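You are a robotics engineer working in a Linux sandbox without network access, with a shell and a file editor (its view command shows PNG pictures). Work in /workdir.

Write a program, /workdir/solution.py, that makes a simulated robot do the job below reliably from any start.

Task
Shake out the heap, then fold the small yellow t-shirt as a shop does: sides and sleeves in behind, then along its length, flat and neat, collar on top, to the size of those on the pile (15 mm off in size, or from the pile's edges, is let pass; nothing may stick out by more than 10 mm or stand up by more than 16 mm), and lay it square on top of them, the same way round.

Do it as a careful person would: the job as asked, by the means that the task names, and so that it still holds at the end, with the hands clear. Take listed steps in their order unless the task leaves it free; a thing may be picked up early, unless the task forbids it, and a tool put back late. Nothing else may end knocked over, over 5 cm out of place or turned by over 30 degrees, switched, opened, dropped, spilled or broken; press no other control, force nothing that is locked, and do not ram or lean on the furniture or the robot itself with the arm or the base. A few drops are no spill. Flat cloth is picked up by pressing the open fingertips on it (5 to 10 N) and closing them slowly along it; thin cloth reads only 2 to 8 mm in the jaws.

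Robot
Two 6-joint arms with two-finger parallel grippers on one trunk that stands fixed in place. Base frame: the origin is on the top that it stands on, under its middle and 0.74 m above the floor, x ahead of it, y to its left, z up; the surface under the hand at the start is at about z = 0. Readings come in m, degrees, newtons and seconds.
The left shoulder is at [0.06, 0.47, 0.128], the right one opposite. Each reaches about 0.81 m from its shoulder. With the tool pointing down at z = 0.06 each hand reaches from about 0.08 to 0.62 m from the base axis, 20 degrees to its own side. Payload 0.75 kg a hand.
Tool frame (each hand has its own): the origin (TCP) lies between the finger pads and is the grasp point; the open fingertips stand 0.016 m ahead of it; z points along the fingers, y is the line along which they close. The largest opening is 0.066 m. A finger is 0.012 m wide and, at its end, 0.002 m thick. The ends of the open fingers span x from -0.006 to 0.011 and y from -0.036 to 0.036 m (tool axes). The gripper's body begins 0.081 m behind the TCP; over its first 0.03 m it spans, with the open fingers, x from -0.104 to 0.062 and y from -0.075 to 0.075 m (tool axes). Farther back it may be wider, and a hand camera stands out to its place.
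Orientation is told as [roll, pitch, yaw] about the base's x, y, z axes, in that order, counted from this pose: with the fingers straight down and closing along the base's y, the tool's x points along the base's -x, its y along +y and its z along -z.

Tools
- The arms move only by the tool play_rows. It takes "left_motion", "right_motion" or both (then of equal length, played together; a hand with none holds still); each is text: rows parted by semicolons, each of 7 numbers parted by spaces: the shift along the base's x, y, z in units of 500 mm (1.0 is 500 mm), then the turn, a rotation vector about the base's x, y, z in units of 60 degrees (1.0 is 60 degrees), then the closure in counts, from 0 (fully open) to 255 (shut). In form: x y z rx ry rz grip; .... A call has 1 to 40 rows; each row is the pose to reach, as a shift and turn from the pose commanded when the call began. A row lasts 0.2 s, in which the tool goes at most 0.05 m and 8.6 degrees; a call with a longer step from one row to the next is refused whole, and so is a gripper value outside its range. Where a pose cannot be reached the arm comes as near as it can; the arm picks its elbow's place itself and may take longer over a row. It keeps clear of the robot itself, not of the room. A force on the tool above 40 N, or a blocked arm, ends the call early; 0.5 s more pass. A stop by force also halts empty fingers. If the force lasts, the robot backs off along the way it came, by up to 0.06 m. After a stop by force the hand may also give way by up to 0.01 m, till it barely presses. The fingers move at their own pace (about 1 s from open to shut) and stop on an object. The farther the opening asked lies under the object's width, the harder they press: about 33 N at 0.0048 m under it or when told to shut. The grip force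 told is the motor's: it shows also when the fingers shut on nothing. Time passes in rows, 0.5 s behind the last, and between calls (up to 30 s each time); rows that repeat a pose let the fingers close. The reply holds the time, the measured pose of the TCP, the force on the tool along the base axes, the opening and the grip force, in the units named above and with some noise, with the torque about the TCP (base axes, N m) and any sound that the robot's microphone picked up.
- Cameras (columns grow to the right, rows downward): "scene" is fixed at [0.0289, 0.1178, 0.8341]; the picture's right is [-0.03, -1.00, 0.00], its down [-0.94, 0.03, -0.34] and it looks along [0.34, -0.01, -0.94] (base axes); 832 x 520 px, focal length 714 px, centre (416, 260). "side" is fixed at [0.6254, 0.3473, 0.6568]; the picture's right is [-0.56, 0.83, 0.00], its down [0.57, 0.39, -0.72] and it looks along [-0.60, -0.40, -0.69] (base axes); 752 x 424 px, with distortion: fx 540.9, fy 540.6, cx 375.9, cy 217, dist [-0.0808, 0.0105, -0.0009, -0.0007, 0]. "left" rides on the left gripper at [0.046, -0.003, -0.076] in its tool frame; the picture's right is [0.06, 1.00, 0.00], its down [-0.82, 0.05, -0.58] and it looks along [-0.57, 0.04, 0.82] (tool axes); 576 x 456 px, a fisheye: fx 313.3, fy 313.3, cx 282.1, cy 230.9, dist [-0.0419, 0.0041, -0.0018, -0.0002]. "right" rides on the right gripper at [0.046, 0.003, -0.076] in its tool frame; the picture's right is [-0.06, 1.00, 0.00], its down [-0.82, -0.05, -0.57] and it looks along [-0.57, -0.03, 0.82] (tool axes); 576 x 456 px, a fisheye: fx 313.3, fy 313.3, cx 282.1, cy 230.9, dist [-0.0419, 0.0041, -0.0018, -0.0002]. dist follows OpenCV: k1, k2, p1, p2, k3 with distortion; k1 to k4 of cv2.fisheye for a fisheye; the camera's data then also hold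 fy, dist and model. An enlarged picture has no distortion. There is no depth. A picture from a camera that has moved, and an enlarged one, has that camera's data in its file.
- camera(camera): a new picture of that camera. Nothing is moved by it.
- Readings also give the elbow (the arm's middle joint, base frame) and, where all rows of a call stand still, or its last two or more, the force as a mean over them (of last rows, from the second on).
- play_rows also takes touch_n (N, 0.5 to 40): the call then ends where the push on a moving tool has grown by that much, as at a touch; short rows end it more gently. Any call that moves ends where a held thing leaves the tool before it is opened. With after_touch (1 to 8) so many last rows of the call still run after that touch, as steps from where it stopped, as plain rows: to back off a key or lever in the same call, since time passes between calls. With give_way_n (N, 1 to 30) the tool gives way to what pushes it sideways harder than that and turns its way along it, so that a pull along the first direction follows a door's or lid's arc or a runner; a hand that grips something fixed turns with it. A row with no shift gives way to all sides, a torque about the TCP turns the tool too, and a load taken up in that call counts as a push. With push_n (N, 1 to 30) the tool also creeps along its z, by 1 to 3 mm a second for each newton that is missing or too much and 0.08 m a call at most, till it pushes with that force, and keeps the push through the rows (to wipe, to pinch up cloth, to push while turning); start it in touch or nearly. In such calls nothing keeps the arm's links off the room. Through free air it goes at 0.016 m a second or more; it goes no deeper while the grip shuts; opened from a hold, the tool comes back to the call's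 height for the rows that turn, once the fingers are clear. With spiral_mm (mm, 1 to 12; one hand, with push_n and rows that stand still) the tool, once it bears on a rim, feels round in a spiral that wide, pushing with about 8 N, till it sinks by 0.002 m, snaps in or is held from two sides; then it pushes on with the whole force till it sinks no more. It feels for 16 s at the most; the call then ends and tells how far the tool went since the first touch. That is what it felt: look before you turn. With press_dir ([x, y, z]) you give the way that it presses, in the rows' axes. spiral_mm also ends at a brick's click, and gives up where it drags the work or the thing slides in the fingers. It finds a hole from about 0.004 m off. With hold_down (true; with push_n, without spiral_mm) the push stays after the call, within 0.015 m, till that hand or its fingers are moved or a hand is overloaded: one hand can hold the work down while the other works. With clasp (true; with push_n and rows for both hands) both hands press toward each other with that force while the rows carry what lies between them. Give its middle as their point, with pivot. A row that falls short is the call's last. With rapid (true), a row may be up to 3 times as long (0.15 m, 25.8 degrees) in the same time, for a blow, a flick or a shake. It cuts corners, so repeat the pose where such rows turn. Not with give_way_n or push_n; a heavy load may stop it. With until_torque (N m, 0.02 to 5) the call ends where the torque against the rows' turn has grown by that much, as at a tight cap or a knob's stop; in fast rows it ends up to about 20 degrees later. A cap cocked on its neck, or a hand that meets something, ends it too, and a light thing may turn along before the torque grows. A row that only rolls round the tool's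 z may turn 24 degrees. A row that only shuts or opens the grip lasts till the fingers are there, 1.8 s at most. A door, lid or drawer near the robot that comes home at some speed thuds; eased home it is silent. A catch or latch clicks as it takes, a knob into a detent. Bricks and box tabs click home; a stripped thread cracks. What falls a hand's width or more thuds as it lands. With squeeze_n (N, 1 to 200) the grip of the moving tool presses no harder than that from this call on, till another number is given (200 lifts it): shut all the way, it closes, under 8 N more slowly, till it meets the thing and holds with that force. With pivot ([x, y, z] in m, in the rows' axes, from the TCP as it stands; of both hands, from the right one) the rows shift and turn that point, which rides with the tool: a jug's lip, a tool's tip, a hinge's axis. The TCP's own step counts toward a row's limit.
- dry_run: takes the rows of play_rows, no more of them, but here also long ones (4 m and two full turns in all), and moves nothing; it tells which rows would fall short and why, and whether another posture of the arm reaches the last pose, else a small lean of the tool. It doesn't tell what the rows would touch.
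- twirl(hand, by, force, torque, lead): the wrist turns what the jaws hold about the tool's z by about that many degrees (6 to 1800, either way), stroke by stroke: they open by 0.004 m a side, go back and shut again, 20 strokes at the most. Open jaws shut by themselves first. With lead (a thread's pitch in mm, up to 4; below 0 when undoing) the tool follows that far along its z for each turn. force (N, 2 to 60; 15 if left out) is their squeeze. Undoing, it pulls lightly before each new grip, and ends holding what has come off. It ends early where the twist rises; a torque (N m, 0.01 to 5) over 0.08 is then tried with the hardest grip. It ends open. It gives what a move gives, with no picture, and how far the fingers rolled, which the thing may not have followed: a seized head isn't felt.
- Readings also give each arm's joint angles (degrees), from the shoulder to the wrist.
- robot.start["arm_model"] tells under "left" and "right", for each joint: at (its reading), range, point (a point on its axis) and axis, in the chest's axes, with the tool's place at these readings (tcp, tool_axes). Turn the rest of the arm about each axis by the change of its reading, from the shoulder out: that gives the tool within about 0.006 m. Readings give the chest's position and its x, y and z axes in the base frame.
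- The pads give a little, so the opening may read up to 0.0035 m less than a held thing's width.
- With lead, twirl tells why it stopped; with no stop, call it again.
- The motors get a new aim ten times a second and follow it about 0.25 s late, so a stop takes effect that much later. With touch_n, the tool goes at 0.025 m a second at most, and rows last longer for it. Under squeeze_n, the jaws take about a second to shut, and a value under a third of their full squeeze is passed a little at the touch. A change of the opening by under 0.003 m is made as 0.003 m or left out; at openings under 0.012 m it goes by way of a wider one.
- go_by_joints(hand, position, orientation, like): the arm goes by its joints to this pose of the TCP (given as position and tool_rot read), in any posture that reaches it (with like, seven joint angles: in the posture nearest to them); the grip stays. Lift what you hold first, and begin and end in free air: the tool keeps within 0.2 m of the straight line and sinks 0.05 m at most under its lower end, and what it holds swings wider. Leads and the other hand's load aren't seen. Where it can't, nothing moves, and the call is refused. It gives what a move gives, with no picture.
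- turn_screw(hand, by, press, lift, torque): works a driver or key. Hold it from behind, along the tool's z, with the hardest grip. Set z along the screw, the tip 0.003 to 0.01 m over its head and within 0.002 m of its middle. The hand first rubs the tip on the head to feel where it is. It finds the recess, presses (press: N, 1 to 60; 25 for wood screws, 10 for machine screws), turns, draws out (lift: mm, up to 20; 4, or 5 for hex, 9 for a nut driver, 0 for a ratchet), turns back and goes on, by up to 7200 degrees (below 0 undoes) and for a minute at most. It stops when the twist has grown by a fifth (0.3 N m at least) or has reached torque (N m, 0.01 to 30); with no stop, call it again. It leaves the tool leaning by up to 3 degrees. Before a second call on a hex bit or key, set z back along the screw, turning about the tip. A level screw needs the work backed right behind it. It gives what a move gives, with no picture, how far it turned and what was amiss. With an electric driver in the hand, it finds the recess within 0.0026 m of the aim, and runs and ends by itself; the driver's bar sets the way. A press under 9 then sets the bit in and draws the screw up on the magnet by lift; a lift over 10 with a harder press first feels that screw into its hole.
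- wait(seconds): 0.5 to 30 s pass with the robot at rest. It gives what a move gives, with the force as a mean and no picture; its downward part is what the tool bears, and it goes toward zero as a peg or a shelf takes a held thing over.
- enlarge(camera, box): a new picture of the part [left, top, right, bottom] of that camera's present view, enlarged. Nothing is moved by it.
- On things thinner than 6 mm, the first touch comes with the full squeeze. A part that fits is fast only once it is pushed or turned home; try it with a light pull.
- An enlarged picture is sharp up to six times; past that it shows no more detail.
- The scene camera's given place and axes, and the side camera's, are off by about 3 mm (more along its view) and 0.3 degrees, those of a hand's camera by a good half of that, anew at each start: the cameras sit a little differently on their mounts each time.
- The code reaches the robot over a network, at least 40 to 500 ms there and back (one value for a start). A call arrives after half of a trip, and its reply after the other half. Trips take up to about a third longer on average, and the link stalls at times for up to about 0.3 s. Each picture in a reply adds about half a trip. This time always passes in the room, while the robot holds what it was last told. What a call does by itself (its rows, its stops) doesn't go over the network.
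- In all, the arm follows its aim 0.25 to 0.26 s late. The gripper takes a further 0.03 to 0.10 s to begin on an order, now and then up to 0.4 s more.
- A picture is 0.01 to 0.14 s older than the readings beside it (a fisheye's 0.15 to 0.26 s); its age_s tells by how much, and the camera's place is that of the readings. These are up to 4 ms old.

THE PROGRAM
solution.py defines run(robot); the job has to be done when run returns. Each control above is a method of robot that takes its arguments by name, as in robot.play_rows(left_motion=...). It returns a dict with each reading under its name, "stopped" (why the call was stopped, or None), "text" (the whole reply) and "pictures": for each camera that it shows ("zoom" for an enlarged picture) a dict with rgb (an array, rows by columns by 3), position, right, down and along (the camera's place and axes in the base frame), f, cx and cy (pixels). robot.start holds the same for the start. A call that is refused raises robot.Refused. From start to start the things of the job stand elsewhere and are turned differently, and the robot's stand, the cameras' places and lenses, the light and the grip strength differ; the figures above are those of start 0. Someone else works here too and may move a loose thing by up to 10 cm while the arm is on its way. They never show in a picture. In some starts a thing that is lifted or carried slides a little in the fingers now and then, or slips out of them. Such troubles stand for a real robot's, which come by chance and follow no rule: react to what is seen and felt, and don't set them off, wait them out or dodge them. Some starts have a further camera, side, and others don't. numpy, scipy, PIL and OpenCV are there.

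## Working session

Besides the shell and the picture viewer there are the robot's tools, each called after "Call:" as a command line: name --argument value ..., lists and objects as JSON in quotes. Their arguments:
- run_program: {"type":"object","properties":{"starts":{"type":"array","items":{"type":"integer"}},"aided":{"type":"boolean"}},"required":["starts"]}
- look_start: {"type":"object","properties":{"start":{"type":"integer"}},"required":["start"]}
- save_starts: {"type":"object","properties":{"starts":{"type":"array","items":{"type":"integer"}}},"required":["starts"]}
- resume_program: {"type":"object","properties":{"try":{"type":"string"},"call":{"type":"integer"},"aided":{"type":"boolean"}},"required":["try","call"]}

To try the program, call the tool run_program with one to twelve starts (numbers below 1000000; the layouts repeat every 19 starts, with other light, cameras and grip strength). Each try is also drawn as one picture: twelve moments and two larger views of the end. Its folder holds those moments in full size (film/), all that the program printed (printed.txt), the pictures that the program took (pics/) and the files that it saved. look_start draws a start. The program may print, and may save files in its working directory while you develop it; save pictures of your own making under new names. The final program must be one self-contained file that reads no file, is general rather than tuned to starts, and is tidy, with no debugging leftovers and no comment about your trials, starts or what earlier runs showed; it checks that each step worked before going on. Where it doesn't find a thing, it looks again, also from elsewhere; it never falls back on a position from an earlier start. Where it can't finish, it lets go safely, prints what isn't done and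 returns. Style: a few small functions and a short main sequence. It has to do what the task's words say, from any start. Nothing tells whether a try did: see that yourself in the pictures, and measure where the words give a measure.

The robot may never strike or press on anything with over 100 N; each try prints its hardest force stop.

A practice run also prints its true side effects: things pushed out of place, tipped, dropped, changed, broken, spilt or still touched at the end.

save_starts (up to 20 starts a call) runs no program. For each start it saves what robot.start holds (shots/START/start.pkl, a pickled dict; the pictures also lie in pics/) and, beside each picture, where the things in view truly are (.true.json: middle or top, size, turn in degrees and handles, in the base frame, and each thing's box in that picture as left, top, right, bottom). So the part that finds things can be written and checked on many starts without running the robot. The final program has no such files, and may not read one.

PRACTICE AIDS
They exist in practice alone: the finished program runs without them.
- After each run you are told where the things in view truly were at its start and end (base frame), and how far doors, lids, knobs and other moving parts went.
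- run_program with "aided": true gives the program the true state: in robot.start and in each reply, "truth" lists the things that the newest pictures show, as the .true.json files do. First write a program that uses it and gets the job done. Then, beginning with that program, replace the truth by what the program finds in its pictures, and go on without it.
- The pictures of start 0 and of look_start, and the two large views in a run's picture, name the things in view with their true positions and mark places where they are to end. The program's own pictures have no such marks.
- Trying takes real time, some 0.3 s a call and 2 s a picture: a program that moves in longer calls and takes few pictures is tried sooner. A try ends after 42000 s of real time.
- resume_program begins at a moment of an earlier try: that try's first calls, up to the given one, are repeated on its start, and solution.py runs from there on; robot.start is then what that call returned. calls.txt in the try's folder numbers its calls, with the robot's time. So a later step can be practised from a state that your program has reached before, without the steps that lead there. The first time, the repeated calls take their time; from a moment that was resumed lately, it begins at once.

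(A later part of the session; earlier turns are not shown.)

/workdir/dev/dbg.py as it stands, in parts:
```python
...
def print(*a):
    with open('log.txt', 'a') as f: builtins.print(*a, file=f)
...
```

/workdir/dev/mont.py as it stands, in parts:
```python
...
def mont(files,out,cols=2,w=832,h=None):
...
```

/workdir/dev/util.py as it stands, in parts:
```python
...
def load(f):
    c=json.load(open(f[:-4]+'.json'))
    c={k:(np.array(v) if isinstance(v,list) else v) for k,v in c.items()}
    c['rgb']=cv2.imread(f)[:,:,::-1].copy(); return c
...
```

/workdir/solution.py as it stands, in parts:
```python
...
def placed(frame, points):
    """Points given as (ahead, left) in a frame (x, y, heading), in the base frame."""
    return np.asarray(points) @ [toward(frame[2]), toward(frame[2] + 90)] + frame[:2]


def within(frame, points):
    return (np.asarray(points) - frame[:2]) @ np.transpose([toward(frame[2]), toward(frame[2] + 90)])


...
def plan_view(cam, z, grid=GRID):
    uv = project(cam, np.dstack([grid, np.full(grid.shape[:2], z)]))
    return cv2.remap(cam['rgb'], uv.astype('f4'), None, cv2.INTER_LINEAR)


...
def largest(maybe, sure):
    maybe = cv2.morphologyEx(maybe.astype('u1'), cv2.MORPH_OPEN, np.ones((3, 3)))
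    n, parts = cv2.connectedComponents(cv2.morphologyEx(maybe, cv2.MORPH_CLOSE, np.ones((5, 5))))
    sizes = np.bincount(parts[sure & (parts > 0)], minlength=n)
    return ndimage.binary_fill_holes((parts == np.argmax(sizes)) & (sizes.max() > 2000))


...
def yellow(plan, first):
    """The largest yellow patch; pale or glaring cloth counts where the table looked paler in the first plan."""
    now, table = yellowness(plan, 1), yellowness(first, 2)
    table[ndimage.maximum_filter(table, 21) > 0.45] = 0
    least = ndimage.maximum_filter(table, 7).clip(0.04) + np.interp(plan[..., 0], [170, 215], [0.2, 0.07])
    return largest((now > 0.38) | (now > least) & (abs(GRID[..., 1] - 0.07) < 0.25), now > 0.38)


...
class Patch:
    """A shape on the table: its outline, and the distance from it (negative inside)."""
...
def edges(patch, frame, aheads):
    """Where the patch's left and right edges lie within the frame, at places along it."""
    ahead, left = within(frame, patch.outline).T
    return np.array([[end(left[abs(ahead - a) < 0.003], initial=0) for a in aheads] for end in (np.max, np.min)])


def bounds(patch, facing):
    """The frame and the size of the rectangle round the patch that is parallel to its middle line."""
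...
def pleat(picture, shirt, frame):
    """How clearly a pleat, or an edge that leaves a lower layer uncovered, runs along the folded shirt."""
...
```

```bash
cd /workdir; for d in runs/037*; do echo == $d; cat $d/printed.txt; done; ls runs/037_start10072 runs/037_start10072/pics runs/037_start10072/film
```

```text
== runs/037_start10070
Sides folded in to 152 mm, the collar +14 mm from the middle.
Folded to 205 x 189 mm, up to 5 mm off the edges of the pile.
Beginning again: the folded shirt does not lie smooth.
Sides folded in to 148 mm, the collar -5 mm from the middle.
Folded to 214 x 186 mm, up to 9 mm off the edges of the pile.
Beginning again: the folded shirt does not match the pile.
Sides folded in to 142 mm, the collar -12 mm from the middle.
Folded to 205 x 181 mm, up to 6 mm off the edges of the pile.
Beginning again: the folded shirt does not lie smooth.
Sides folded in to 151 mm, the collar +1 mm from the middle.
Folded to 202 x 198 mm, up to 9 mm off the edges of the pile.
Not done: folding the shirt neatly onto the pile (the folded shirt does not match the pile).
Done: leaving the pile in its place.
Done: clearing the hands.
== runs/037_start10071
Sides folded in to 135 mm, the collar +5 mm from the middle.
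Folded to 207 x 189 mm, up to 9 mm off the edges of the pile.
Beginning again: the folded shirt does not match the pile.
Sides folded in to 149 mm, the collar +1 mm from the middle.
Folded to 213 x 196 mm, up to 15 mm off the edges of the pile.
Beginning again: the folded shirt does not match the pile.
Sides folded in to 148 mm, the collar +9 mm from the middle.
Folded to 211 x 194 mm, up to 11 mm off the edges of the pile.
Beginning again: the folded shirt does not lie smooth.
Sides folded in to 151 mm, the collar +5 mm from the middle.
Folded to 207 x 200 mm, up to 15 mm off the edges of the pile.
Beginning again: the folded shirt does not match the pile.
Sides folded in to 145 mm, the collar +8 mm from the middle.
Folded to 213 x 192 mm, up to 13 mm off the edges of the pile.
Not done: folding the shirt neatly onto the pile (the folded shirt does not lie smooth).
Done: leaving the pile in its place.
Done: clearing the hands.
== runs/037_start10072
Sides folded in to 152 mm, the collar +14 mm from the middle.
Folded to 210 x 192 mm, up to 9 mm off the edges of the pile.
Done: folding the shirt neatly onto the pile.
Done: leaving the pile in its place.
Done: clearing the hands.
== runs/037_start10073
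Sides folded in to 138 mm, the collar -3 mm from the middle.
Folded to 204 x 187 mm, up to 8 mm off the edges of the pile.
Beginning again: the folded shirt does not match the pile.
Sides folded in to 136 mm, the collar +7 mm from the middle.
Folded to 206 x 184 mm, up to 6 mm off the edges of the pile.
Done: folding the shirt neatly onto the pile.
Done: leaving the pile in its place.
Done: clearing the hands.
== runs/037_start10074
Sides folded in to 147 mm, the collar -9 mm from the middle.
Folded to 209 x 177 mm, up to 5 mm off the edges of the pile.
Done: folding the shirt neatly onto the pile.
Done: leaving the pile in its place.
Done: clearing the hands.
== runs/037_start10075
Sides folded in to 164 mm, the collar +7 mm from the middle.
Beginning again: the sides are not folded in evenly.
Sides folded in to 143 mm, the collar +12 mm from the middle.
Folded to 213 x 183 mm, up to 9 mm off the edges of the pile.
Beginning again: the folded shirt does not match the pile.
Sides folded in to 134 mm, the collar -12 mm from the middle.
Beginning again: the sides are not folded in evenly.
Sides folded in to 153 mm, the collar +2 mm from the middle.
Folded to 215 x 189 mm, up to 14 mm off the edges of the pile.
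Beginning again: the folded shirt does not match the pile.
Sides folded in to 146 mm, the collar +9 mm from the middle.
Folded to 223 x 186 mm, up to 12 mm off the edges of the pile.
Not done: folding the shirt neatly onto the pile (the folded shirt does not match the pile).
Done: leaving the pile in its place.
Done: clearing the hands.
== runs/037_start10076
Sides folded in to 148 mm, the collar -6 mm from the middle.
Folded to 205 x 185 mm, up to 6 mm off the edges of the pile.
Done: folding the shirt neatly onto the pile.
Done: leaving the pile in its place.
Done: clearing the hands.
== runs/037_start10077
Sides folded in to 148 mm, the collar +12 mm from the middle.
Folded to 208 x 187 mm, up to 9 mm off the edges of the pile.
Beginning again: the folded shirt does not lie smooth.
Sides folded in to 143 mm, the collar +2 mm from the middle.
Folded to 207 x 207 mm, up to 14 mm off the edges of the pile.
Beginning again: the folded shirt does not match the pile.
Sides folded in to 147 mm, the collar +7 mm from the middle.
Folded to 206 x 184 mm, up to 11 mm off the edges of the pile.
Done: folding the shirt neatly onto the pile.
Done: leaving the pile in its place.
Done: clearing the hands.
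== runs/037_start10078
Sides folded in to 125 mm, the collar -11 mm from the middle.
Beginning again: the sides are not folded in evenly.
Sides folded in to 158 mm, the collar -3 mm from the middle.
Beginning again: the sides are not folded in evenly.
Sides folded in to 147 mm, the collar -10 mm from the middle.
Folded to 203 x 194 mm, up to 12 mm off the edges of the pile.
Beginning again: the folded shirt does not match the pile.
Sides folded in to 148 mm, the collar -17 mm from the middle.
Folded to 209 x 206 mm, up to 18 mm off the edges of the pile.
Beginning again: the folded shirt does not match the pile.
Sides folded in to 127 mm, the collar +3 mm from the middle.
Beginning again: the sides are not folded in evenly.
Sides folded in to 131 mm, the collar -5 mm from the middle.
Folded to 207 x 164 mm, up to 10 mm off the edges of the pile.
Not done: folding the shirt neatly onto the pile (the folded shirt does not match the pile).
Done: leaving the pile in its place.
Done: clearing the hands.
== runs/037_start10079
Sides folded in to 139 mm, the collar -10 mm from the middle.
Folded to 208 x 184 mm, up to 7 mm off the edges of the pile.
Done: folding the shirt neatly onto the pile.
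Done: leaving the pile in its place.
Done: clearing the hands.
== runs/037_start10080
Sides folded in to 145 mm, the collar +13 mm from the middle.
Folded to 206 x 176 mm, up to 14 mm off the edges of the pile.
Beginning again: the folded shirt does not match the pile.
Sides folded in to 146 mm, the collar +5 mm from the middle.
Folded to 207 x 173 mm, up to 7 mm off the edges of the pile.
Done: folding the shirt neatly onto the pile.
Done: leaving the pile in its place.
Done: clearing the hands.
== runs/037_start10081
Sides folded in to 162 mm, the collar +11 mm from the middle.
Beginning again: the sides are not folded in evenly.
Taking a new hold: the heap stays bunched.
Sides folded in to 143 mm, the collar +7 mm from the middle.
Folded to 211 x 186 mm, up to 7 mm off the edges of the pile.
Done: folding the shirt neatly onto the pile.
Done: leaving the pile in its place.
Done: clearing the hands.
runs/037_start10072:
calls.txt
film
film.png
pics
printed.txt
solution.py

runs/037_start10072/film:
00_0s.png
01_27s.png
02_76s.png
03_105s.png
04_147s.png
05_194s.png
06_281s.png
07_339s.png
08_399s.png
09_414s.png
10_469s.png
11_493s.png

runs/037_start10072/pics:
000_left.json
000_left.png
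000_right.json
000_right.png
000_scene.json
000_scene.png
000_side.json
000_side.png
003_scene.json
003_scene.png
004_side.json
004_side.png
005_scene.json
005_scene.png
014_scene.json
014_scene.png
025_scene.json
025_scene.png
040_scene.json
040_scene.png
050_scene.json
050_scene.png
064_scene.json
064_scene.png
073_scene.json
073_scene.png
086_scene.json
086_scene.png
098_scene.json
098_scene.png
099_scene.json
099_scene.png
100_zoom.json
100_zoom.png
118_scene.json
118_scene.png
136_scene.json
136_scene.png
141_scene.json
141_scene.png
142_zoom.json
142_zoom.png
148_scene.json
148_scene.png
154_scene.json
154_scene.png
155_scene.json
155_scene.png
168_scene.json
168_scene.png
175_scene.json
175_scene.png
188_scene.json
188_scene.png
189_scene.json
189_scene.png
190_zoom.json
190_zoom.png
191_scene.json
191_scene.png
192_zoom.json
192_zoom.png
196_scene.json
196_scene.png
200_scene.json
200_scene.png
204_scene.json
204_scene.png
209_scene.json
209_scene.png
214_scene.json
214_scene.png
216_scene.json
216_scene.png
222_scene.json
222_scene.png
```

```bash
cd /workdir; sed -n 160,225p runs/037_start10072/calls.txt | cut -c1-140; cat dev/mont.py; cat dev/q30.py | head -40
```

```text
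160 400.3 s enlarge
161 400.7 s camera
162 401.1 s enlarge
163 406.1 s play_rows
164 410.6 s play_rows
165 413.2 s play_rows
166 413.5 s camera
167 418.7 s play_rows
168 422.7 s play_rows
169 426.7 s play_rows
170 427.0 s camera
171 431.0 s play_rows
172 436.4 s play_rows
173 439.4 s play_rows
174 439.7 s camera
175 449.9 s play_rows
176 451.5 s play_rows
177 454.1 s play_rows
178 454.4 s camera
179 464.6 s play_rows
180 466.2 s play_rows
181 468.8 s play_rows
182 469.1 s camera
183 471.5 s play_rows
184 471.7 s camera
185 475.9 s play_rows
186 478.8 s play_rows
187 481.6 s play_rows
188 482.7 s go_by_joints
189 486.1 s play_rows
190 486.4 s camera
191 488.2 s play_rows
192 491.0 s play_rows
193 491.9 s go_by_joints
194 492.9 s go_by_joints
import sys,cv2,numpy as np
def mont(files,out,cols=2,w=832,h=None):
    ims=[]
    for f in files:
        im=cv2.imread(f) if isinstance(f,str) else f
        hh=h or int(w*520/832)
        s=min(w/im.shape[1],hh/im.shape[0])
        im=cv2.resize(im,(int(im.shape[1]*s),int(im.shape[0]*s)),interpolation=cv2.INTER_AREA if s<1 else cv2.INTER_CUBIC)
        c=np.zeros((hh,w,3),np.uint8); c[:im.shape[0],:im.shape[1]]=im
        if isinstance(f,str): cv2.putText(c,f.replace('runs/','').replace('/pics','').replace('.png','').replace('.jpg','').replace('start','s'),(3,13),0,0.45,(0,255,0),1)
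        ims.append(c)
    while len(ims)%cols: ims.append(ims[0]*0)
    cv2.imwrite(out,np.vstack([np.hstack(ims[i:i+cols]) for i in range(0,len(ims),cols)]))
if __name__=='__main__':
    wh=sys.argv[2].split('x')
    mont(sys.argv[3:],'/workdir/dev/m.png',int(sys.argv[1]),int(wh[0]),int(wh[1]) if len(wh)>1 else None)
from q28 import *
from mont import mont
from scipy import ndimage
def pic(f):
    c=json.load(open(f[:-4]+'.json')); c['rgb']=cv2.imread(f)[:,:,::-1].copy()
    for k in('position','right','down','along'): c[k]=np.array(c[k])
    return c
def packets(runs):
  for run in runs:
   for d in sorted(glob.glob(f'runs/{run}_start*'),key=num):
    L=open(d+'/log.txt').read().split('\n')
    for i,l in enumerate(L):
        if l.startswith('   truth'): own,neck=arrs(l)[:2]; top=float(l.split()[-1])
        if l.startswith('   top'): f=d+f'/out{l.split()[0][3:]}.npy'; n=int(l.split('call ')[1].split(')')[0])
        if l.startswith('   packet '):
            z=[x for x in sorted(glob.glob(d+'/pics/*_zoom.png')) if int(x.split('/')[-1][:3])>n]
            j=[x for x in sorted(glob.glob(d+'/pack_scene*.jpg')) if int(x[-7:-4])>n][0]; sm=lambda f:cv2.resize(cv2.imread(f),(40,25),interpolation=cv2.INTER_AREA)*1.
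            z=z[np.argmin([abs(sm(x)-sm(j)).mean() for x in z]):]
            yield run,num(d),arrs(l)[-1],patch(np.load(f)),[pic(x) for x in z[:2]],own,neck,top
if __name__=='__main__':
  ims=[]
  for run,s,pile,P,pics,own,neck,top in packets(sys.argv[1:]):
    step=.0005; q=within(pile,P.outline); far=q[:,0].max()
    plan=S.plan_view(pics[0],0.055,placed(pile,np.dstack(np.mgrid[0.01:-0.23:-step,0.12:-0.12:-step])+(far,0)))
    dark=ndimage.gaussian_filter(np.log(plan[20:,:,1]+10.),(1.3,3),order=(2,0))
    depth,middle,radius,across=np.mgrid[0.035:0.11:step,-0.036:0.036:25j,0.035:0.06:4j,-0.026:0.026:27j]
    seams=ndimage.map_coordinates(dark,[(depth-across**2/(2*radius))/step,(0.12-middle-across)/step],order=1)
    c=np.percentile(seams,30,axis=-1).max(2)/np.median(abs(dark[60:220,100:300])); p=c.max(1)
    pk=[k for k in range(1,len(p)-1) if p[k]==p[max(0,k-5):k+6].max() and p[k]>1.3]
    print(run,s,'far-neck',r(far-within(pile,neck[:2])[0]),'hem-neck',r(within(pile,own[:2,:2])[:,0]-within(pile,neck[:2])[0]),[(round(35+k/2),round(p[k],1).item()) for k in pk],top)
    im=(plan[:,:,::-1]*(170/np.median(plan[200:300,150:250,0]))).clip(0,255).astype('u1').copy(); cv2.putText(im,f'{run} {s}',(60,400),0,1.2,(255,0,0),2); ims.append(im)
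  mont(ims,'dev/m.png',7,280,280)
```

View /workdir/runs/037_start10072/film.png

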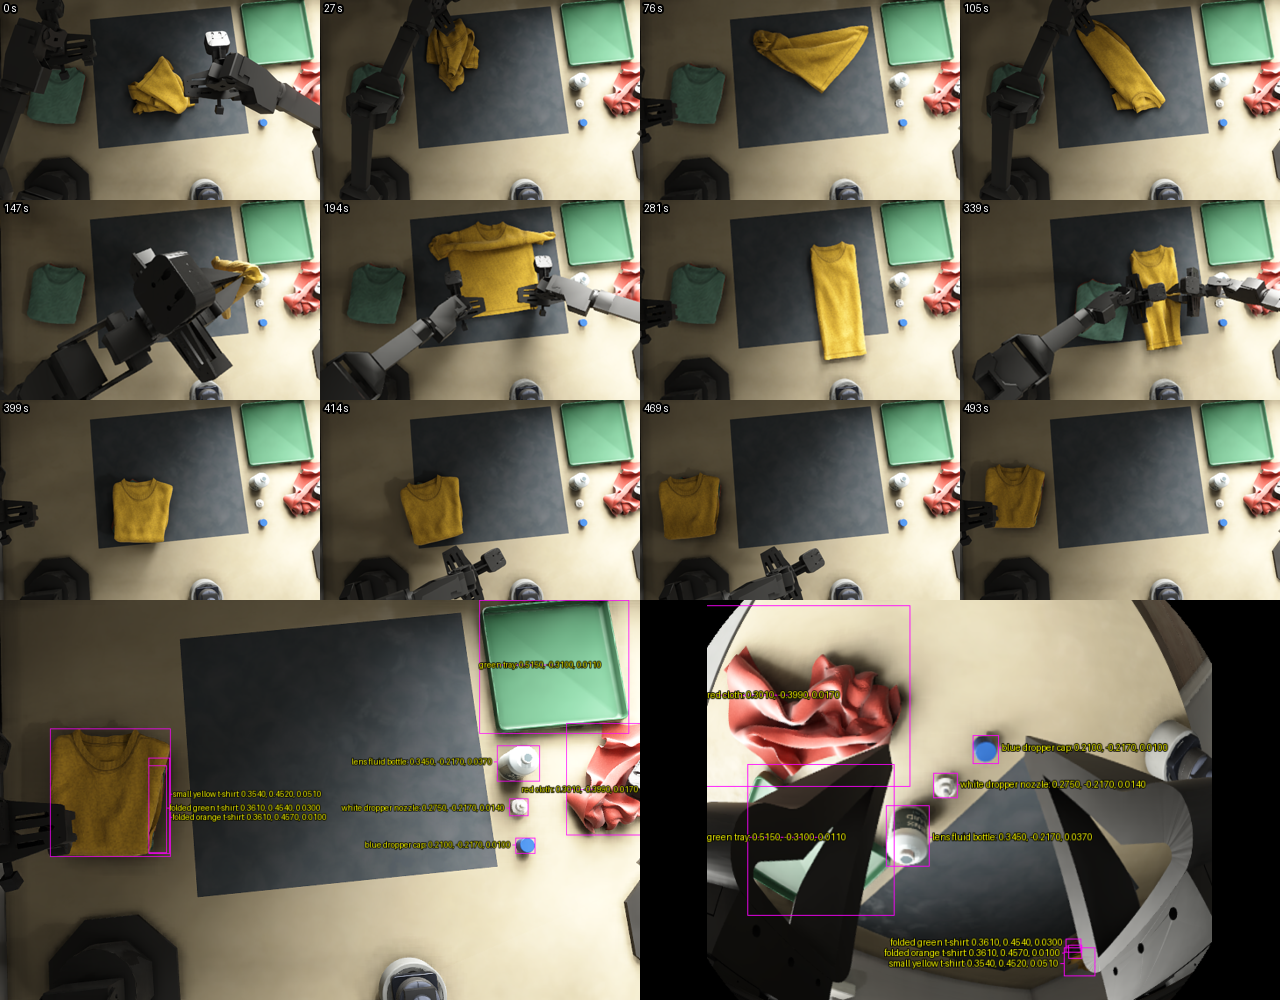

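```bash
cd /workdir; cat > dev/q60.py <<'E'
"""packets of unaided runs, from pictures only"""
import sys,glob,json,re,cv2,pickle,os,numpy as np
sys.path.insert(0,'/workdir'); sys.path.insert(0,'/workdir/dev')
import solution as S
from solution import placed,within,shifted
from mont import mont
def pic(f):
    c=json.load(open(f[:-4]+'.json')); c['rgb']=cv2.imread(f)[:,:,::-1].copy()
    for k in('position','right','down','along'): c[k]=np.array(c[k])
    return c
def shots(d):
    """(call number, time, kind, file) for all pictures taken"""
    calls=[l.split() for l in open(d+'/calls.txt')]
    files=sorted((f for f in glob.glob(d+'/pics/*.png') if not os.path.basename(f).startswith('000')),key=lambda f:int(os.path.basename(f).split('_')[0]))
    k=0;out=[]
    for i,c in enumerate(calls):
        if len(c)>3 and c[3] in('camera','enlarge'):
            out.append((i,float(c[1]),c[3],files[k] if k<len(files) else None)); k+=1
    return calls,out
def packets(d):
    calls,sh=shots(d)
    for j,(i,t,kind,f) in enumerate(sh):
        if kind=='camera' and i>8 and [c[3] for c in calls[i-6:i]]==['go_by_joints']*2+['play_rows']*3+['go_by_joints'] and float(calls[i][1])-float(calls[i-5][1])>12:
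            yield j,sh
def seen(f,first,z=0.052):
    plan=S.plan_view(pic(f),z); m=S.yellow(plan,S.plan_view(pic(first),z)); return S.Patch(S.largest(m,m))
if __name__=='__main__':
  ims=[]
  for d in sorted(glob.glob(f'runs/{sys.argv[1]}_start*')):
    P=[l for l in open(d+'/printed.txt').read().split('\n')]
    res=[(P[i],P[i+1]) for i,l in enumerate(P) if l.startswith('Folded')]
    for (j,sh),(a,b) in zip(packets(d),res):
        f=sh[j][3]; p=seen(f,sh[0][3]); fr,size=S.bounds(p,-15)
        across=within(fr,p.outline)[:,1]
        flare=abs(np.median(S.edges(p,fr,np.linspace(-0.075,0.06,28)),axis=1)-(across.max(),across.min()))
        z=sh[j+2][3] if j+2<len(sh) and sh[j+2][2]=='enlarge' else None
        pl=S.pleat(pic(z),p,fr) if z else -1
        v='OK' if b.startswith('Done') else 'smooth' if 'smooth' in b else 'match' if 'match' in b else 'collar'
        print(d[-5:],os.path.basename(f),np.round(size*1000),np.round(flare*1000),round(pl,1),a[9:],v)
        plan=S.plan_view(pic(z or f),0.052,placed(fr,np.dstack(np.mgrid[0.125:-0.125:-0.0008,0.125:-0.125:-0.0008])))
        im=(plan[:,:,::-1]*(170/np.median(plan[100:200,100:200,0]))).clip(0,255).astype('u1').copy()
        cv2.putText(im,f'{d[-5:]} {v}',(70,200),0,.7,(255,0,0),2); cv2.putText(im,f'{size[0]*1000:.0f}x{size[1]*1000:.0f} f{flare.max()*1000:.0f} p{pl:.0f}',(60,230),0,.6,(255,0,0),2); ims.append(im)
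  mont(ims,'dev/m.png',7,280,280)
E
python3 dev/q60.py 037
```

```text
Traceback (most recent call last):
  File "/workdir/dev/q60.py", line 43, in <module>
    mont(ims,'dev/m.png',7,280,280)
    ~~~~^^^^^^^^^^^^^^^^^^^^^^^^^^^
  File "/workdir/dev/mont.py", line 13, in mont
    cv2.imwrite(out,np.vstack([np.hstack(ims[i:i+cols]) for i in range(0,len(ims),cols)]))
                    ~~~~~~~~~^^^^^^^^^^^^^^^^^^^^^^^^^^^^^^^^^^^^^^^^^^^^^^^^^^^^^^^^^^^^
ValueError: need at least one array to concatenate
```

```bash
cd /workdir; sed -n '1,8p;145,162p' runs/037_start10072/calls.txt | cut -c1-140; grep -c -E 'camera|enlarge' runs/037_start10072/calls.txt; ls runs/037_start10072/pics/*.png | grep -v /000 | wc -l
```

```text
1 1.6 s go_by_joints
2 4.4 s go_by_joints
3 4.7 s camera
4 5.0 s camera
5 5.4 s camera
6 10.1 s play_rows
7 12.8 s play_rows
8 17.0 s play_rows
145 363.0 s play_rows
146 363.2 s camera
147 364.7 s play_rows
148 366.3 s play_rows
149 368.5 s play_rows
150 372.1 s play_rows
151 373.1 s go_by_joints
152 374.1 s go_by_joints
153 382.9 s play_rows
154 391.7 s play_rows
155 394.3 s play_rows
156 398.0 s play_rows
157 399.0 s go_by_joints
158 399.3 s camera
159 399.9 s camera
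160 400.3 s enlarge
161 400.7 s camera
162 401.1 s enlarge
34
34
```

```bash
cd /workdir; sed -i "s/calls\[i-6:i\]\]==\['go_by_joints'\]\*2+\['play_rows'\]\*3/calls[i-7:i]]==['go_by_joints']*2+['play_rows']*4/; s/float(calls\[i-5\]\[1\])>12/float(calls[i-6][1])>20/" dev/q60.py; python3 dev/q60.py 037
```

```text
10070 196_scene.png [205. 189.] [ 9. 10.] 24.0  205 x 189 mm, up to 5 mm off the edges of the pile. smooth
10070 344_scene.png [214. 186.] [10.  4.] -1  214 x 186 mm, up to 9 mm off the edges of the pile. match
10070 492_scene.png [205. 181.] [10. 11.] 23.5  205 x 181 mm, up to 6 mm off the edges of the pile. smooth
10070 690_scene.png [202. 198.] [11. 13.] -1  202 x 198 mm, up to 9 mm off the edges of the pile. match
10071 143_scene.png [208. 189.] [11. 15.] -1  207 x 189 mm, up to 9 mm off the edges of the pile. match
10071 297_scene.png [213. 196.] [ 9. 11.] -1  213 x 196 mm, up to 15 mm off the edges of the pile. match
10071 452_scene.png [211. 194.] [7. 9.] 34.1  211 x 194 mm, up to 11 mm off the edges of the pile. smooth
10071 595_scene.png [207. 200.] [11. 17.] -1  207 x 200 mm, up to 15 mm off the edges of the pile. match
10071 774_scene.png [213. 192.] [12. 13.] 25.7  213 x 192 mm, up to 13 mm off the edges of the pile. smooth
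10072 188_scene.png [210. 192.] [7. 9.] 6.5  210 x 192 mm, up to 9 mm off the edges of the pile. OK
10073 210_scene.png [204. 187.] [12.  7.] -1  204 x 187 mm, up to 8 mm off the edges of the pile. match
10073 400_scene.png [206. 184.] [9. 9.] 9.2  206 x 184 mm, up to 6 mm off the edges of the pile. OK
10074 156_scene.png [208. 177.] [ 6. 11.] 12.2  209 x 177 mm, up to 5 mm off the edges of the pile. OK
10075 361_scene.png [213. 183.] [ 8. 12.] -1  213 x 183 mm, up to 9 mm off the edges of the pile. match
10075 610_scene.png [214. 189.] [ 6. 11.] -1  215 x 189 mm, up to 14 mm off the edges of the pile. match
10075 802_scene.png [223. 186.] [5. 5.] -1  223 x 186 mm, up to 12 mm off the edges of the pile. match
10076 159_scene.png [205. 185.] [6. 8.] 8.7  205 x 185 mm, up to 6 mm off the edges of the pile. OK
10077 162_scene.png [208. 187.] [7. 4.] 46.7  208 x 187 mm, up to 9 mm off the edges of the pile. smooth
10077 353_scene.png [207. 207.] [11.  9.] -1  207 x 207 mm, up to 14 mm off the edges of the pile. match
10077 494_scene.png [206. 184.] [ 9. 11.] 7.1  206 x 184 mm, up to 11 mm off the edges of the pile. OK
10078 348_scene.png [203. 194.] [14. 15.] -1  203 x 194 mm, up to 12 mm off the edges of the pile. match
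10078 489_scene.png [209. 206.] [10. 15.] -1  209 x 206 mm, up to 18 mm off the edges of the pile. match
10078 817_scene.png [207. 164.] [ 6. 12.] -1  207 x 164 mm, up to 10 mm off the edges of the pile. match
10079 142_scene.png [208. 184.] [11. 10.] 7.2  208 x 184 mm, up to 7 mm off the edges of the pile. OK
10080 170_scene.png [206. 176.] [3. 8.] -1  206 x 176 mm, up to 14 mm off the edges of the pile. match
10080 382_scene.png [207. 173.] [6. 9.] 7.9  207 x 173 mm, up to 7 mm off the edges of the pile. OK
10081 355_scene.png [211. 186.] [11.  9.] 7.3  211 x 186 mm, up to 7 mm off the edges of the pile. OK
```

View /workdir/dev/m.png

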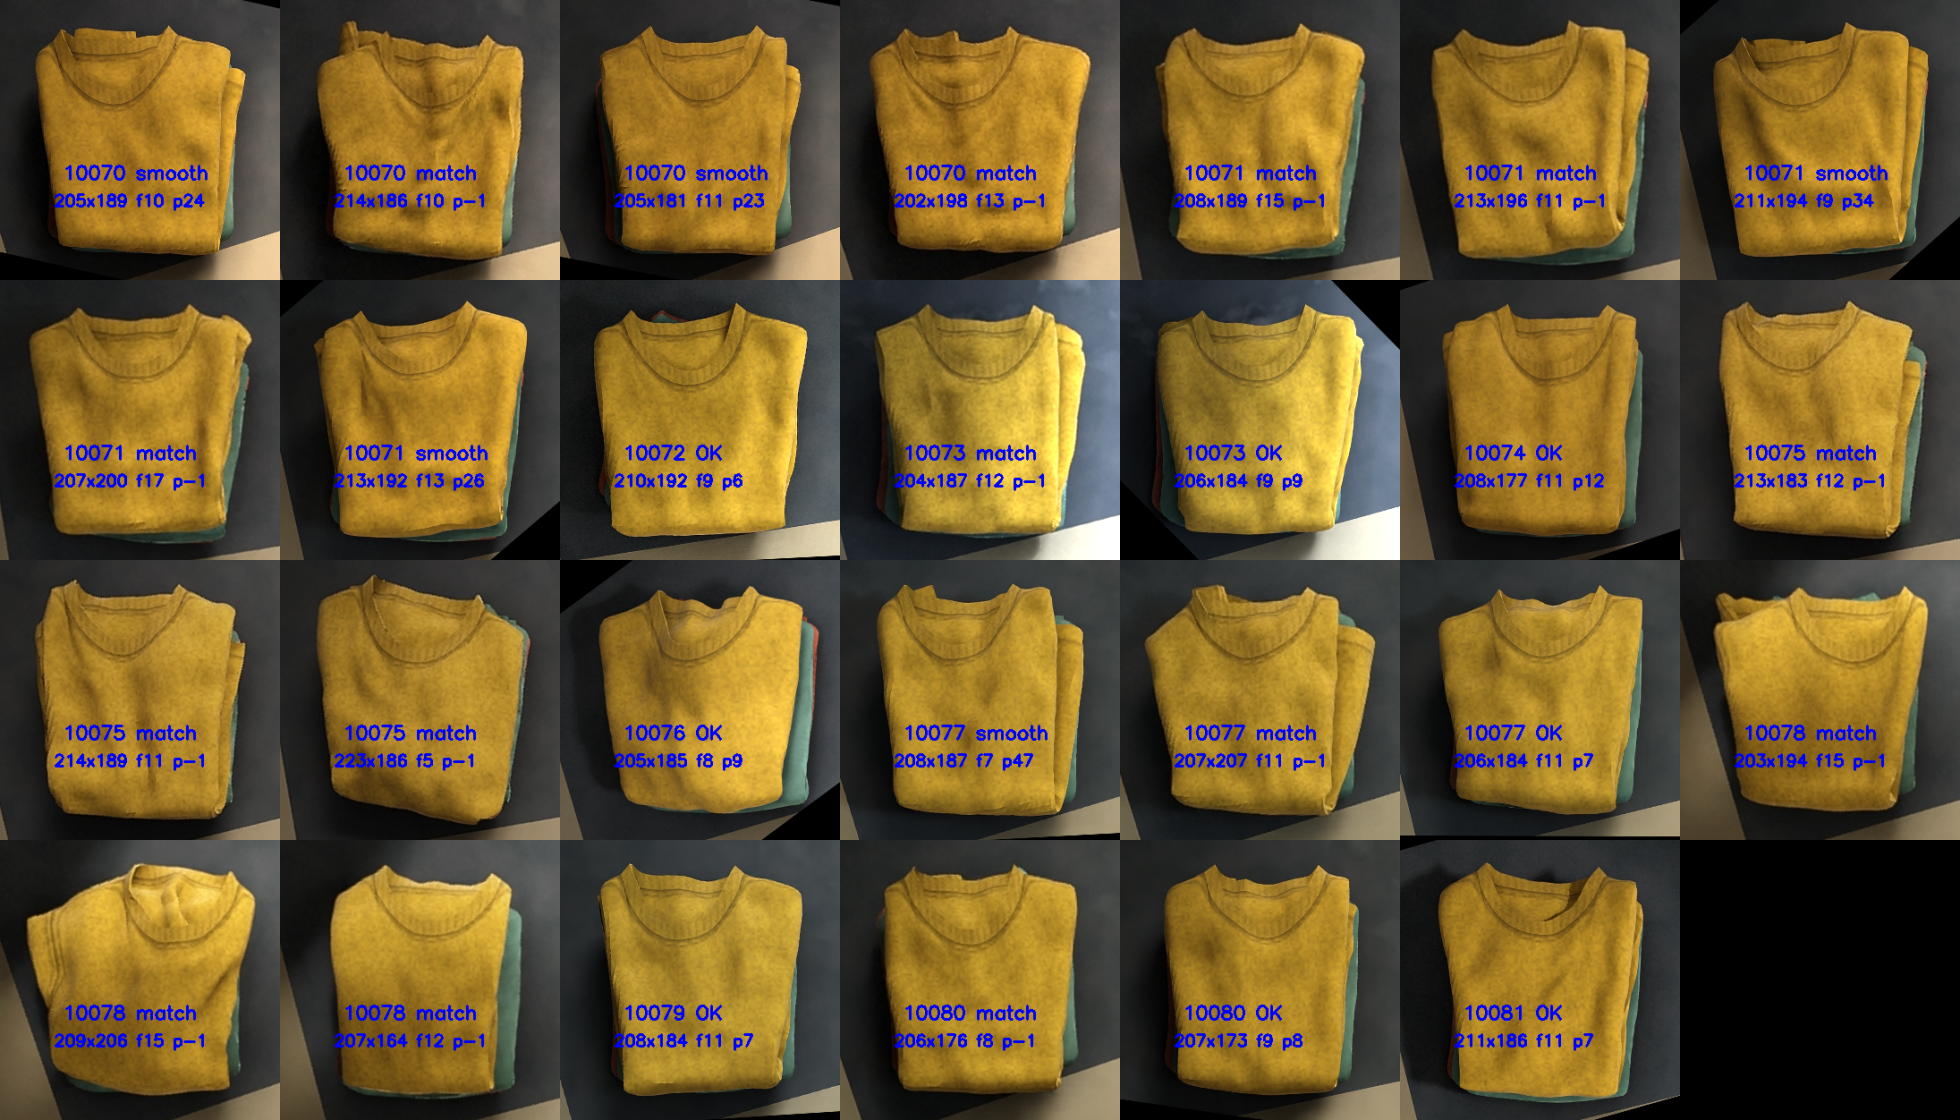

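```bash
cd /workdir; cat dev/q44.py | head -30; grep -n "SIDE\[h\], 0) - sighted" runs/03[2-7]_start*/solution.py | awk -F: '{print substr($1,1,8), $3,$4}' | sort -u | cut -c1-170; cd dev; cp ../solution.py /tmp/sol_final.py; cd ..; python3 dev/q30.py 035 036 2>&1 | cut -c1-150
```

```text
from q30 import *
import pickle
R=pickle.load(open('/tmp/packets.pkl','rb')); ims=[]
for top,run,s,size,c,pile,out,pics,own,neck in R:
    P=patch(out); fr,size=S.bounds(P,pile[2]); q=within(fr,P.outline)

    e=S.edges(P,fr,np.linspace(-.075,.06,28)); so=max(q[:,1].max()-np.median(e[0]),np.median(e[1])-q[:,1].min())
    g=np.dstack(np.mgrid[.12:-.12:-.0005,.12:-.12:-.0005]); G=placed(fr,g)
    plan=S.plan_view(pics[0],.052,G); lg=np.log(plan[...,1]+10.)
    d=ndimage.gaussian_filter(lg,(8,1.5),order=(0,2)); depth=-P.off(G)
    d/=np.median(abs(d[depth>.012])); zone=(depth>.012)&(g[...,0]<.02+.035*(depth<.025))
    v=(d*zone).max()
    im=(plan[:,:,::-1]*(170/np.median(plan[200:300,150:250,0]))).clip(0,255).astype('u1').copy(); im[(d*zone)>9]=(0,0,255)
    for k,t in enumerate([f'{run} {s}',f'{size[0]*1000:.0f}x{size[1]*1000:.0f}/{np.median(np.ptp(e,axis=0))*1000:.0f}',f'so{so*1000:.0f} l{v:.0f} c{c or 0:.0f} t{top*1000:.0f}']): cv2.putText(im,t,(70,300+45*k),0,1.2,(255,0,0),2)
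    ims.append(im)
mont(ims,'dev/m.png',8,245,245)
runs/032         return {h  w + spot((0.002 * SIDE[h], 0) - sighted, 0, 0) for h, w in pair(half, 36, 47).items()}
runs/033         return {h  w + spot((0.002 * SIDE[h], 0) - sighted, 0, 0) for h, w in pair(half, 36 + more, 47 + more).items()}
runs/033         return {h  w + spot((0.002 * SIDE[h], 0) - sighted, 0, 0) for h, w in pair(half, 36, 47).items()}
runs/034         return {h  w + spot((0.002 * SIDE[h], 0) - sighted, 0, 0) for h, w in pair(half, 36, 47).items()}
runs/035         return {h  w + spot((0.002 * SIDE[h], 0) - sighted, 0, 0) for h, w in pair(half, 36, 47).items()}
runs/036         return {h  w + spot((0.002 * SIDE[h], 0) - sighted, 0, 0) for h, w in pair(half, 36, 47).items()}
runs/037         return {h  w + spot((0.002 * SIDE[h], 0) - sighted, 0, 0) for h, w in pair(half, 36, 47).items()}
035 1983 far-neck 13 hem-neck [7,-11] [(68, 7.3)] 0.074
035 2084 far-neck 20 hem-neck [5,-2] [(72, 8.3)] 0.079
035 2106 far-neck 12 hem-neck [2,-27] [(70, 8.1)] 0.069
035 3829 far-neck 16 hem-neck [-7,-20] [(59, 1.3), (74, 5.7)] 0.077
035 3929 far-neck 10 hem-neck [-4,-10] [(68, 5.5)] 0.074
035 3987 far-neck 24 hem-neck [19,-10] [(79, 4.5)] 0.072
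035 5701 far-neck 10 hem-neck [1,-1] [(74, 8.3)] 0.071
035 5835 far-neck 7 hem-neck [-10,-18] [(70, 8.5)] 0.073
035 5969 far-neck 8 hem-neck [-4,-7] [(64, 10.2)] 0.074
035 6506 far-neck 23 hem-neck [27,8] [(38, 5.3), (42, 1.5), (82, 6.8)] 0.071
035 6640 far-neck 15 hem-neck [8,-2] [(74, 7.4)] 0.071
036 1983 far-neck 15 hem-neck [3,-7] [] 0.078
036 2084 far-neck 22 hem-neck [-1,0] [(36, 1.6), (73, 7.5)] 0.076
036 2106 far-neck 15 hem-neck [-7,-3] [(70, 7.1)] 0.072
036 3829 far-neck 8 hem-neck [-34,-19] [(70, 4.8)] 0.077
036 3929 far-neck 9 hem-neck [5,-5] [(72, 11.2)] 0.07
036 3987 far-neck 18 hem-neck [5,0] [] 0.074
036 5701 far-neck 10 hem-neck [-15,-4] [(75, 6.5)] 0.076
036 5835 far-neck 9 hem-neck [-12,-16] [(54, 1.5), (69, 7.5)] 0.071
036 5969 far-neck 8 hem-neck [-4,-5] [(64, 11.6)] 0.073
036 6506 far-neck 11 hem-neck [8,10] [(69, 8.4)] 0.072
036 6640 far-neck 15 hem-neck [7,0] [(36, 1.4), (74, 6.7)] 0.07
```

View /workdir/dev/m.png

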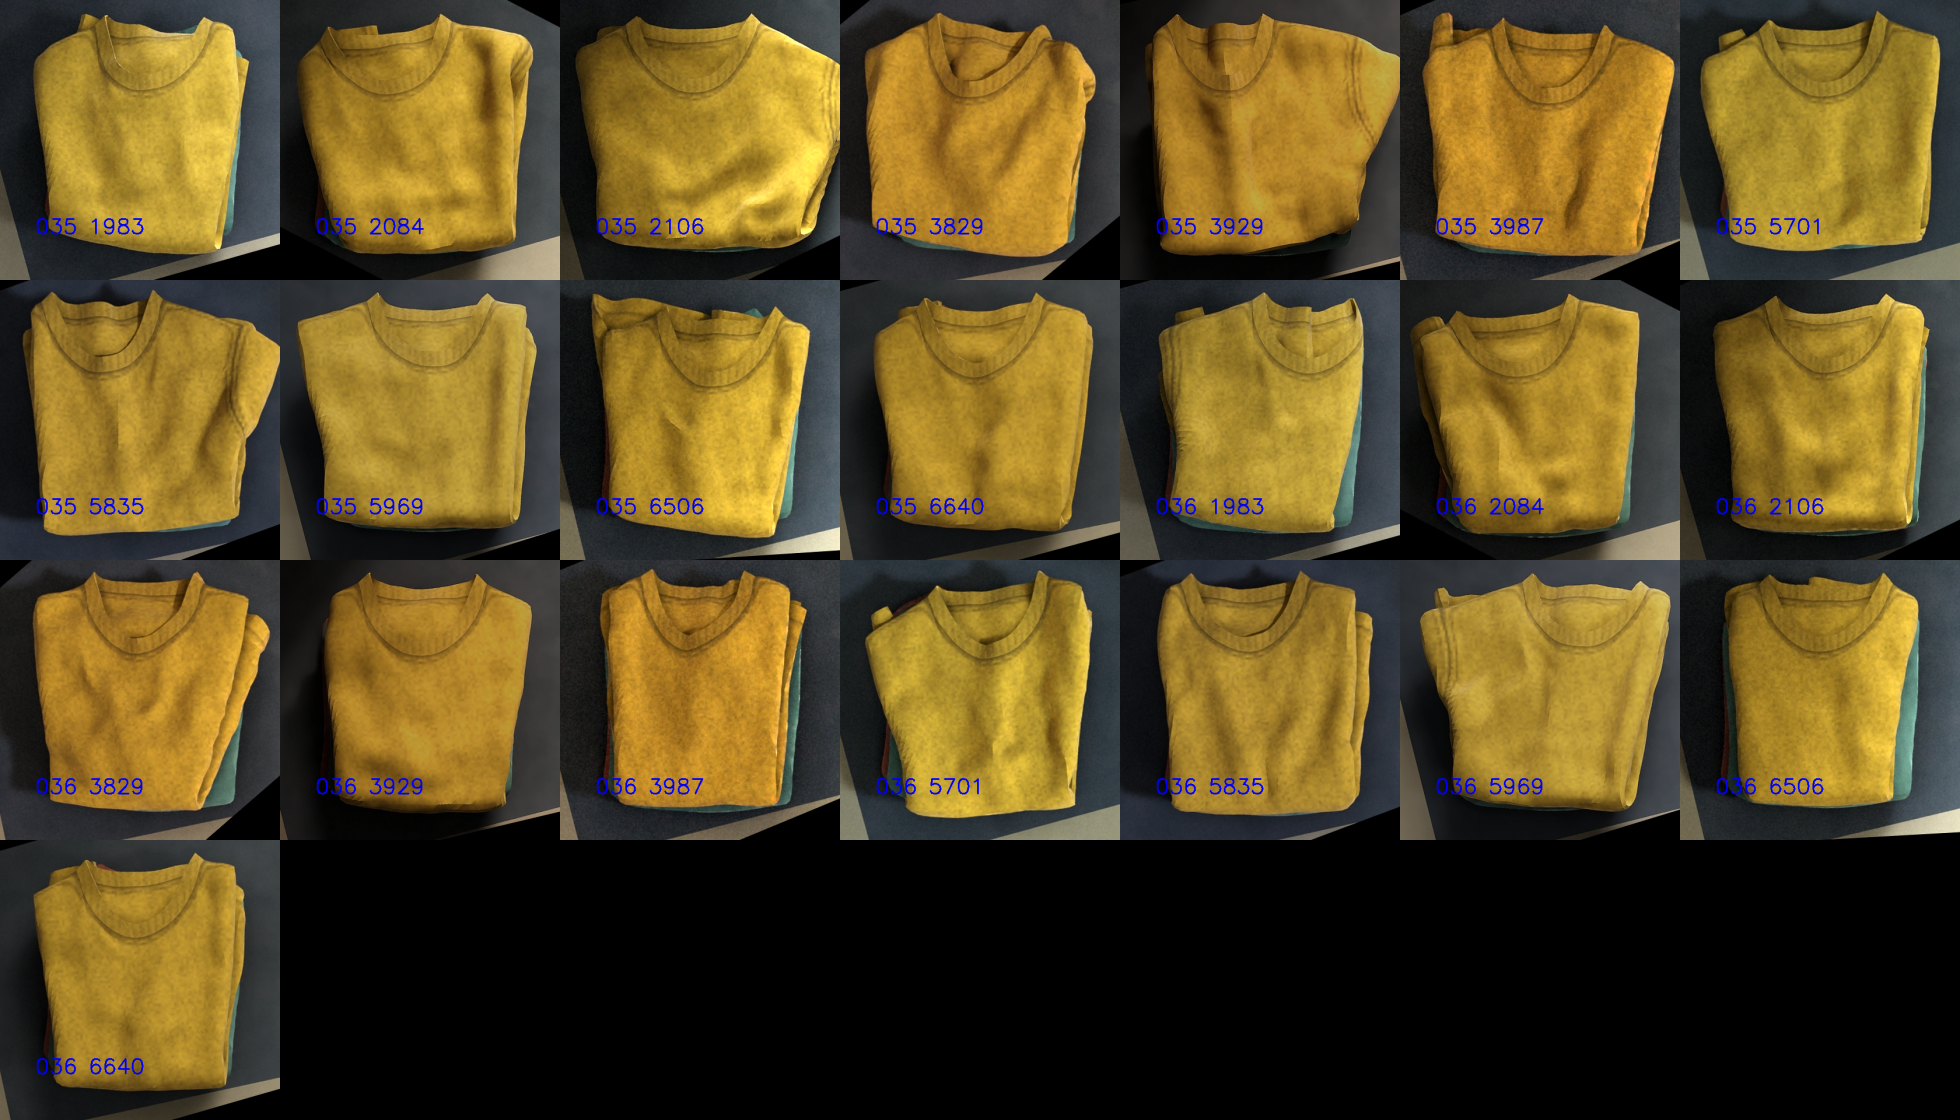

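```bash
cd /workdir; cat > dev/q61.py <<'E'
"""end views of a run"""
import sys,glob,cv2,numpy as np
from mont import mont
ims=[]
for d in sorted(glob.glob(f'runs/{sys.argv[1]}_start*')):
    im=cv2.imread(d+'/film.png'); h=im.shape[0]
    v=im[h*3//5:,:im.shape[1]//2][40:340,:400].copy(); v=cv2.resize(v,None,fx=1.2,fy=1.2,interpolation=cv2.INTER_CUBIC)
    cv2.putText(v,d[-5:],(5,25),0,.8,(0,255,0),2); ims.append(v)
mont(ims,'dev/m.png',4,480,360)
E
python3 dev/q61.py 037
```

```text
(no output)
```

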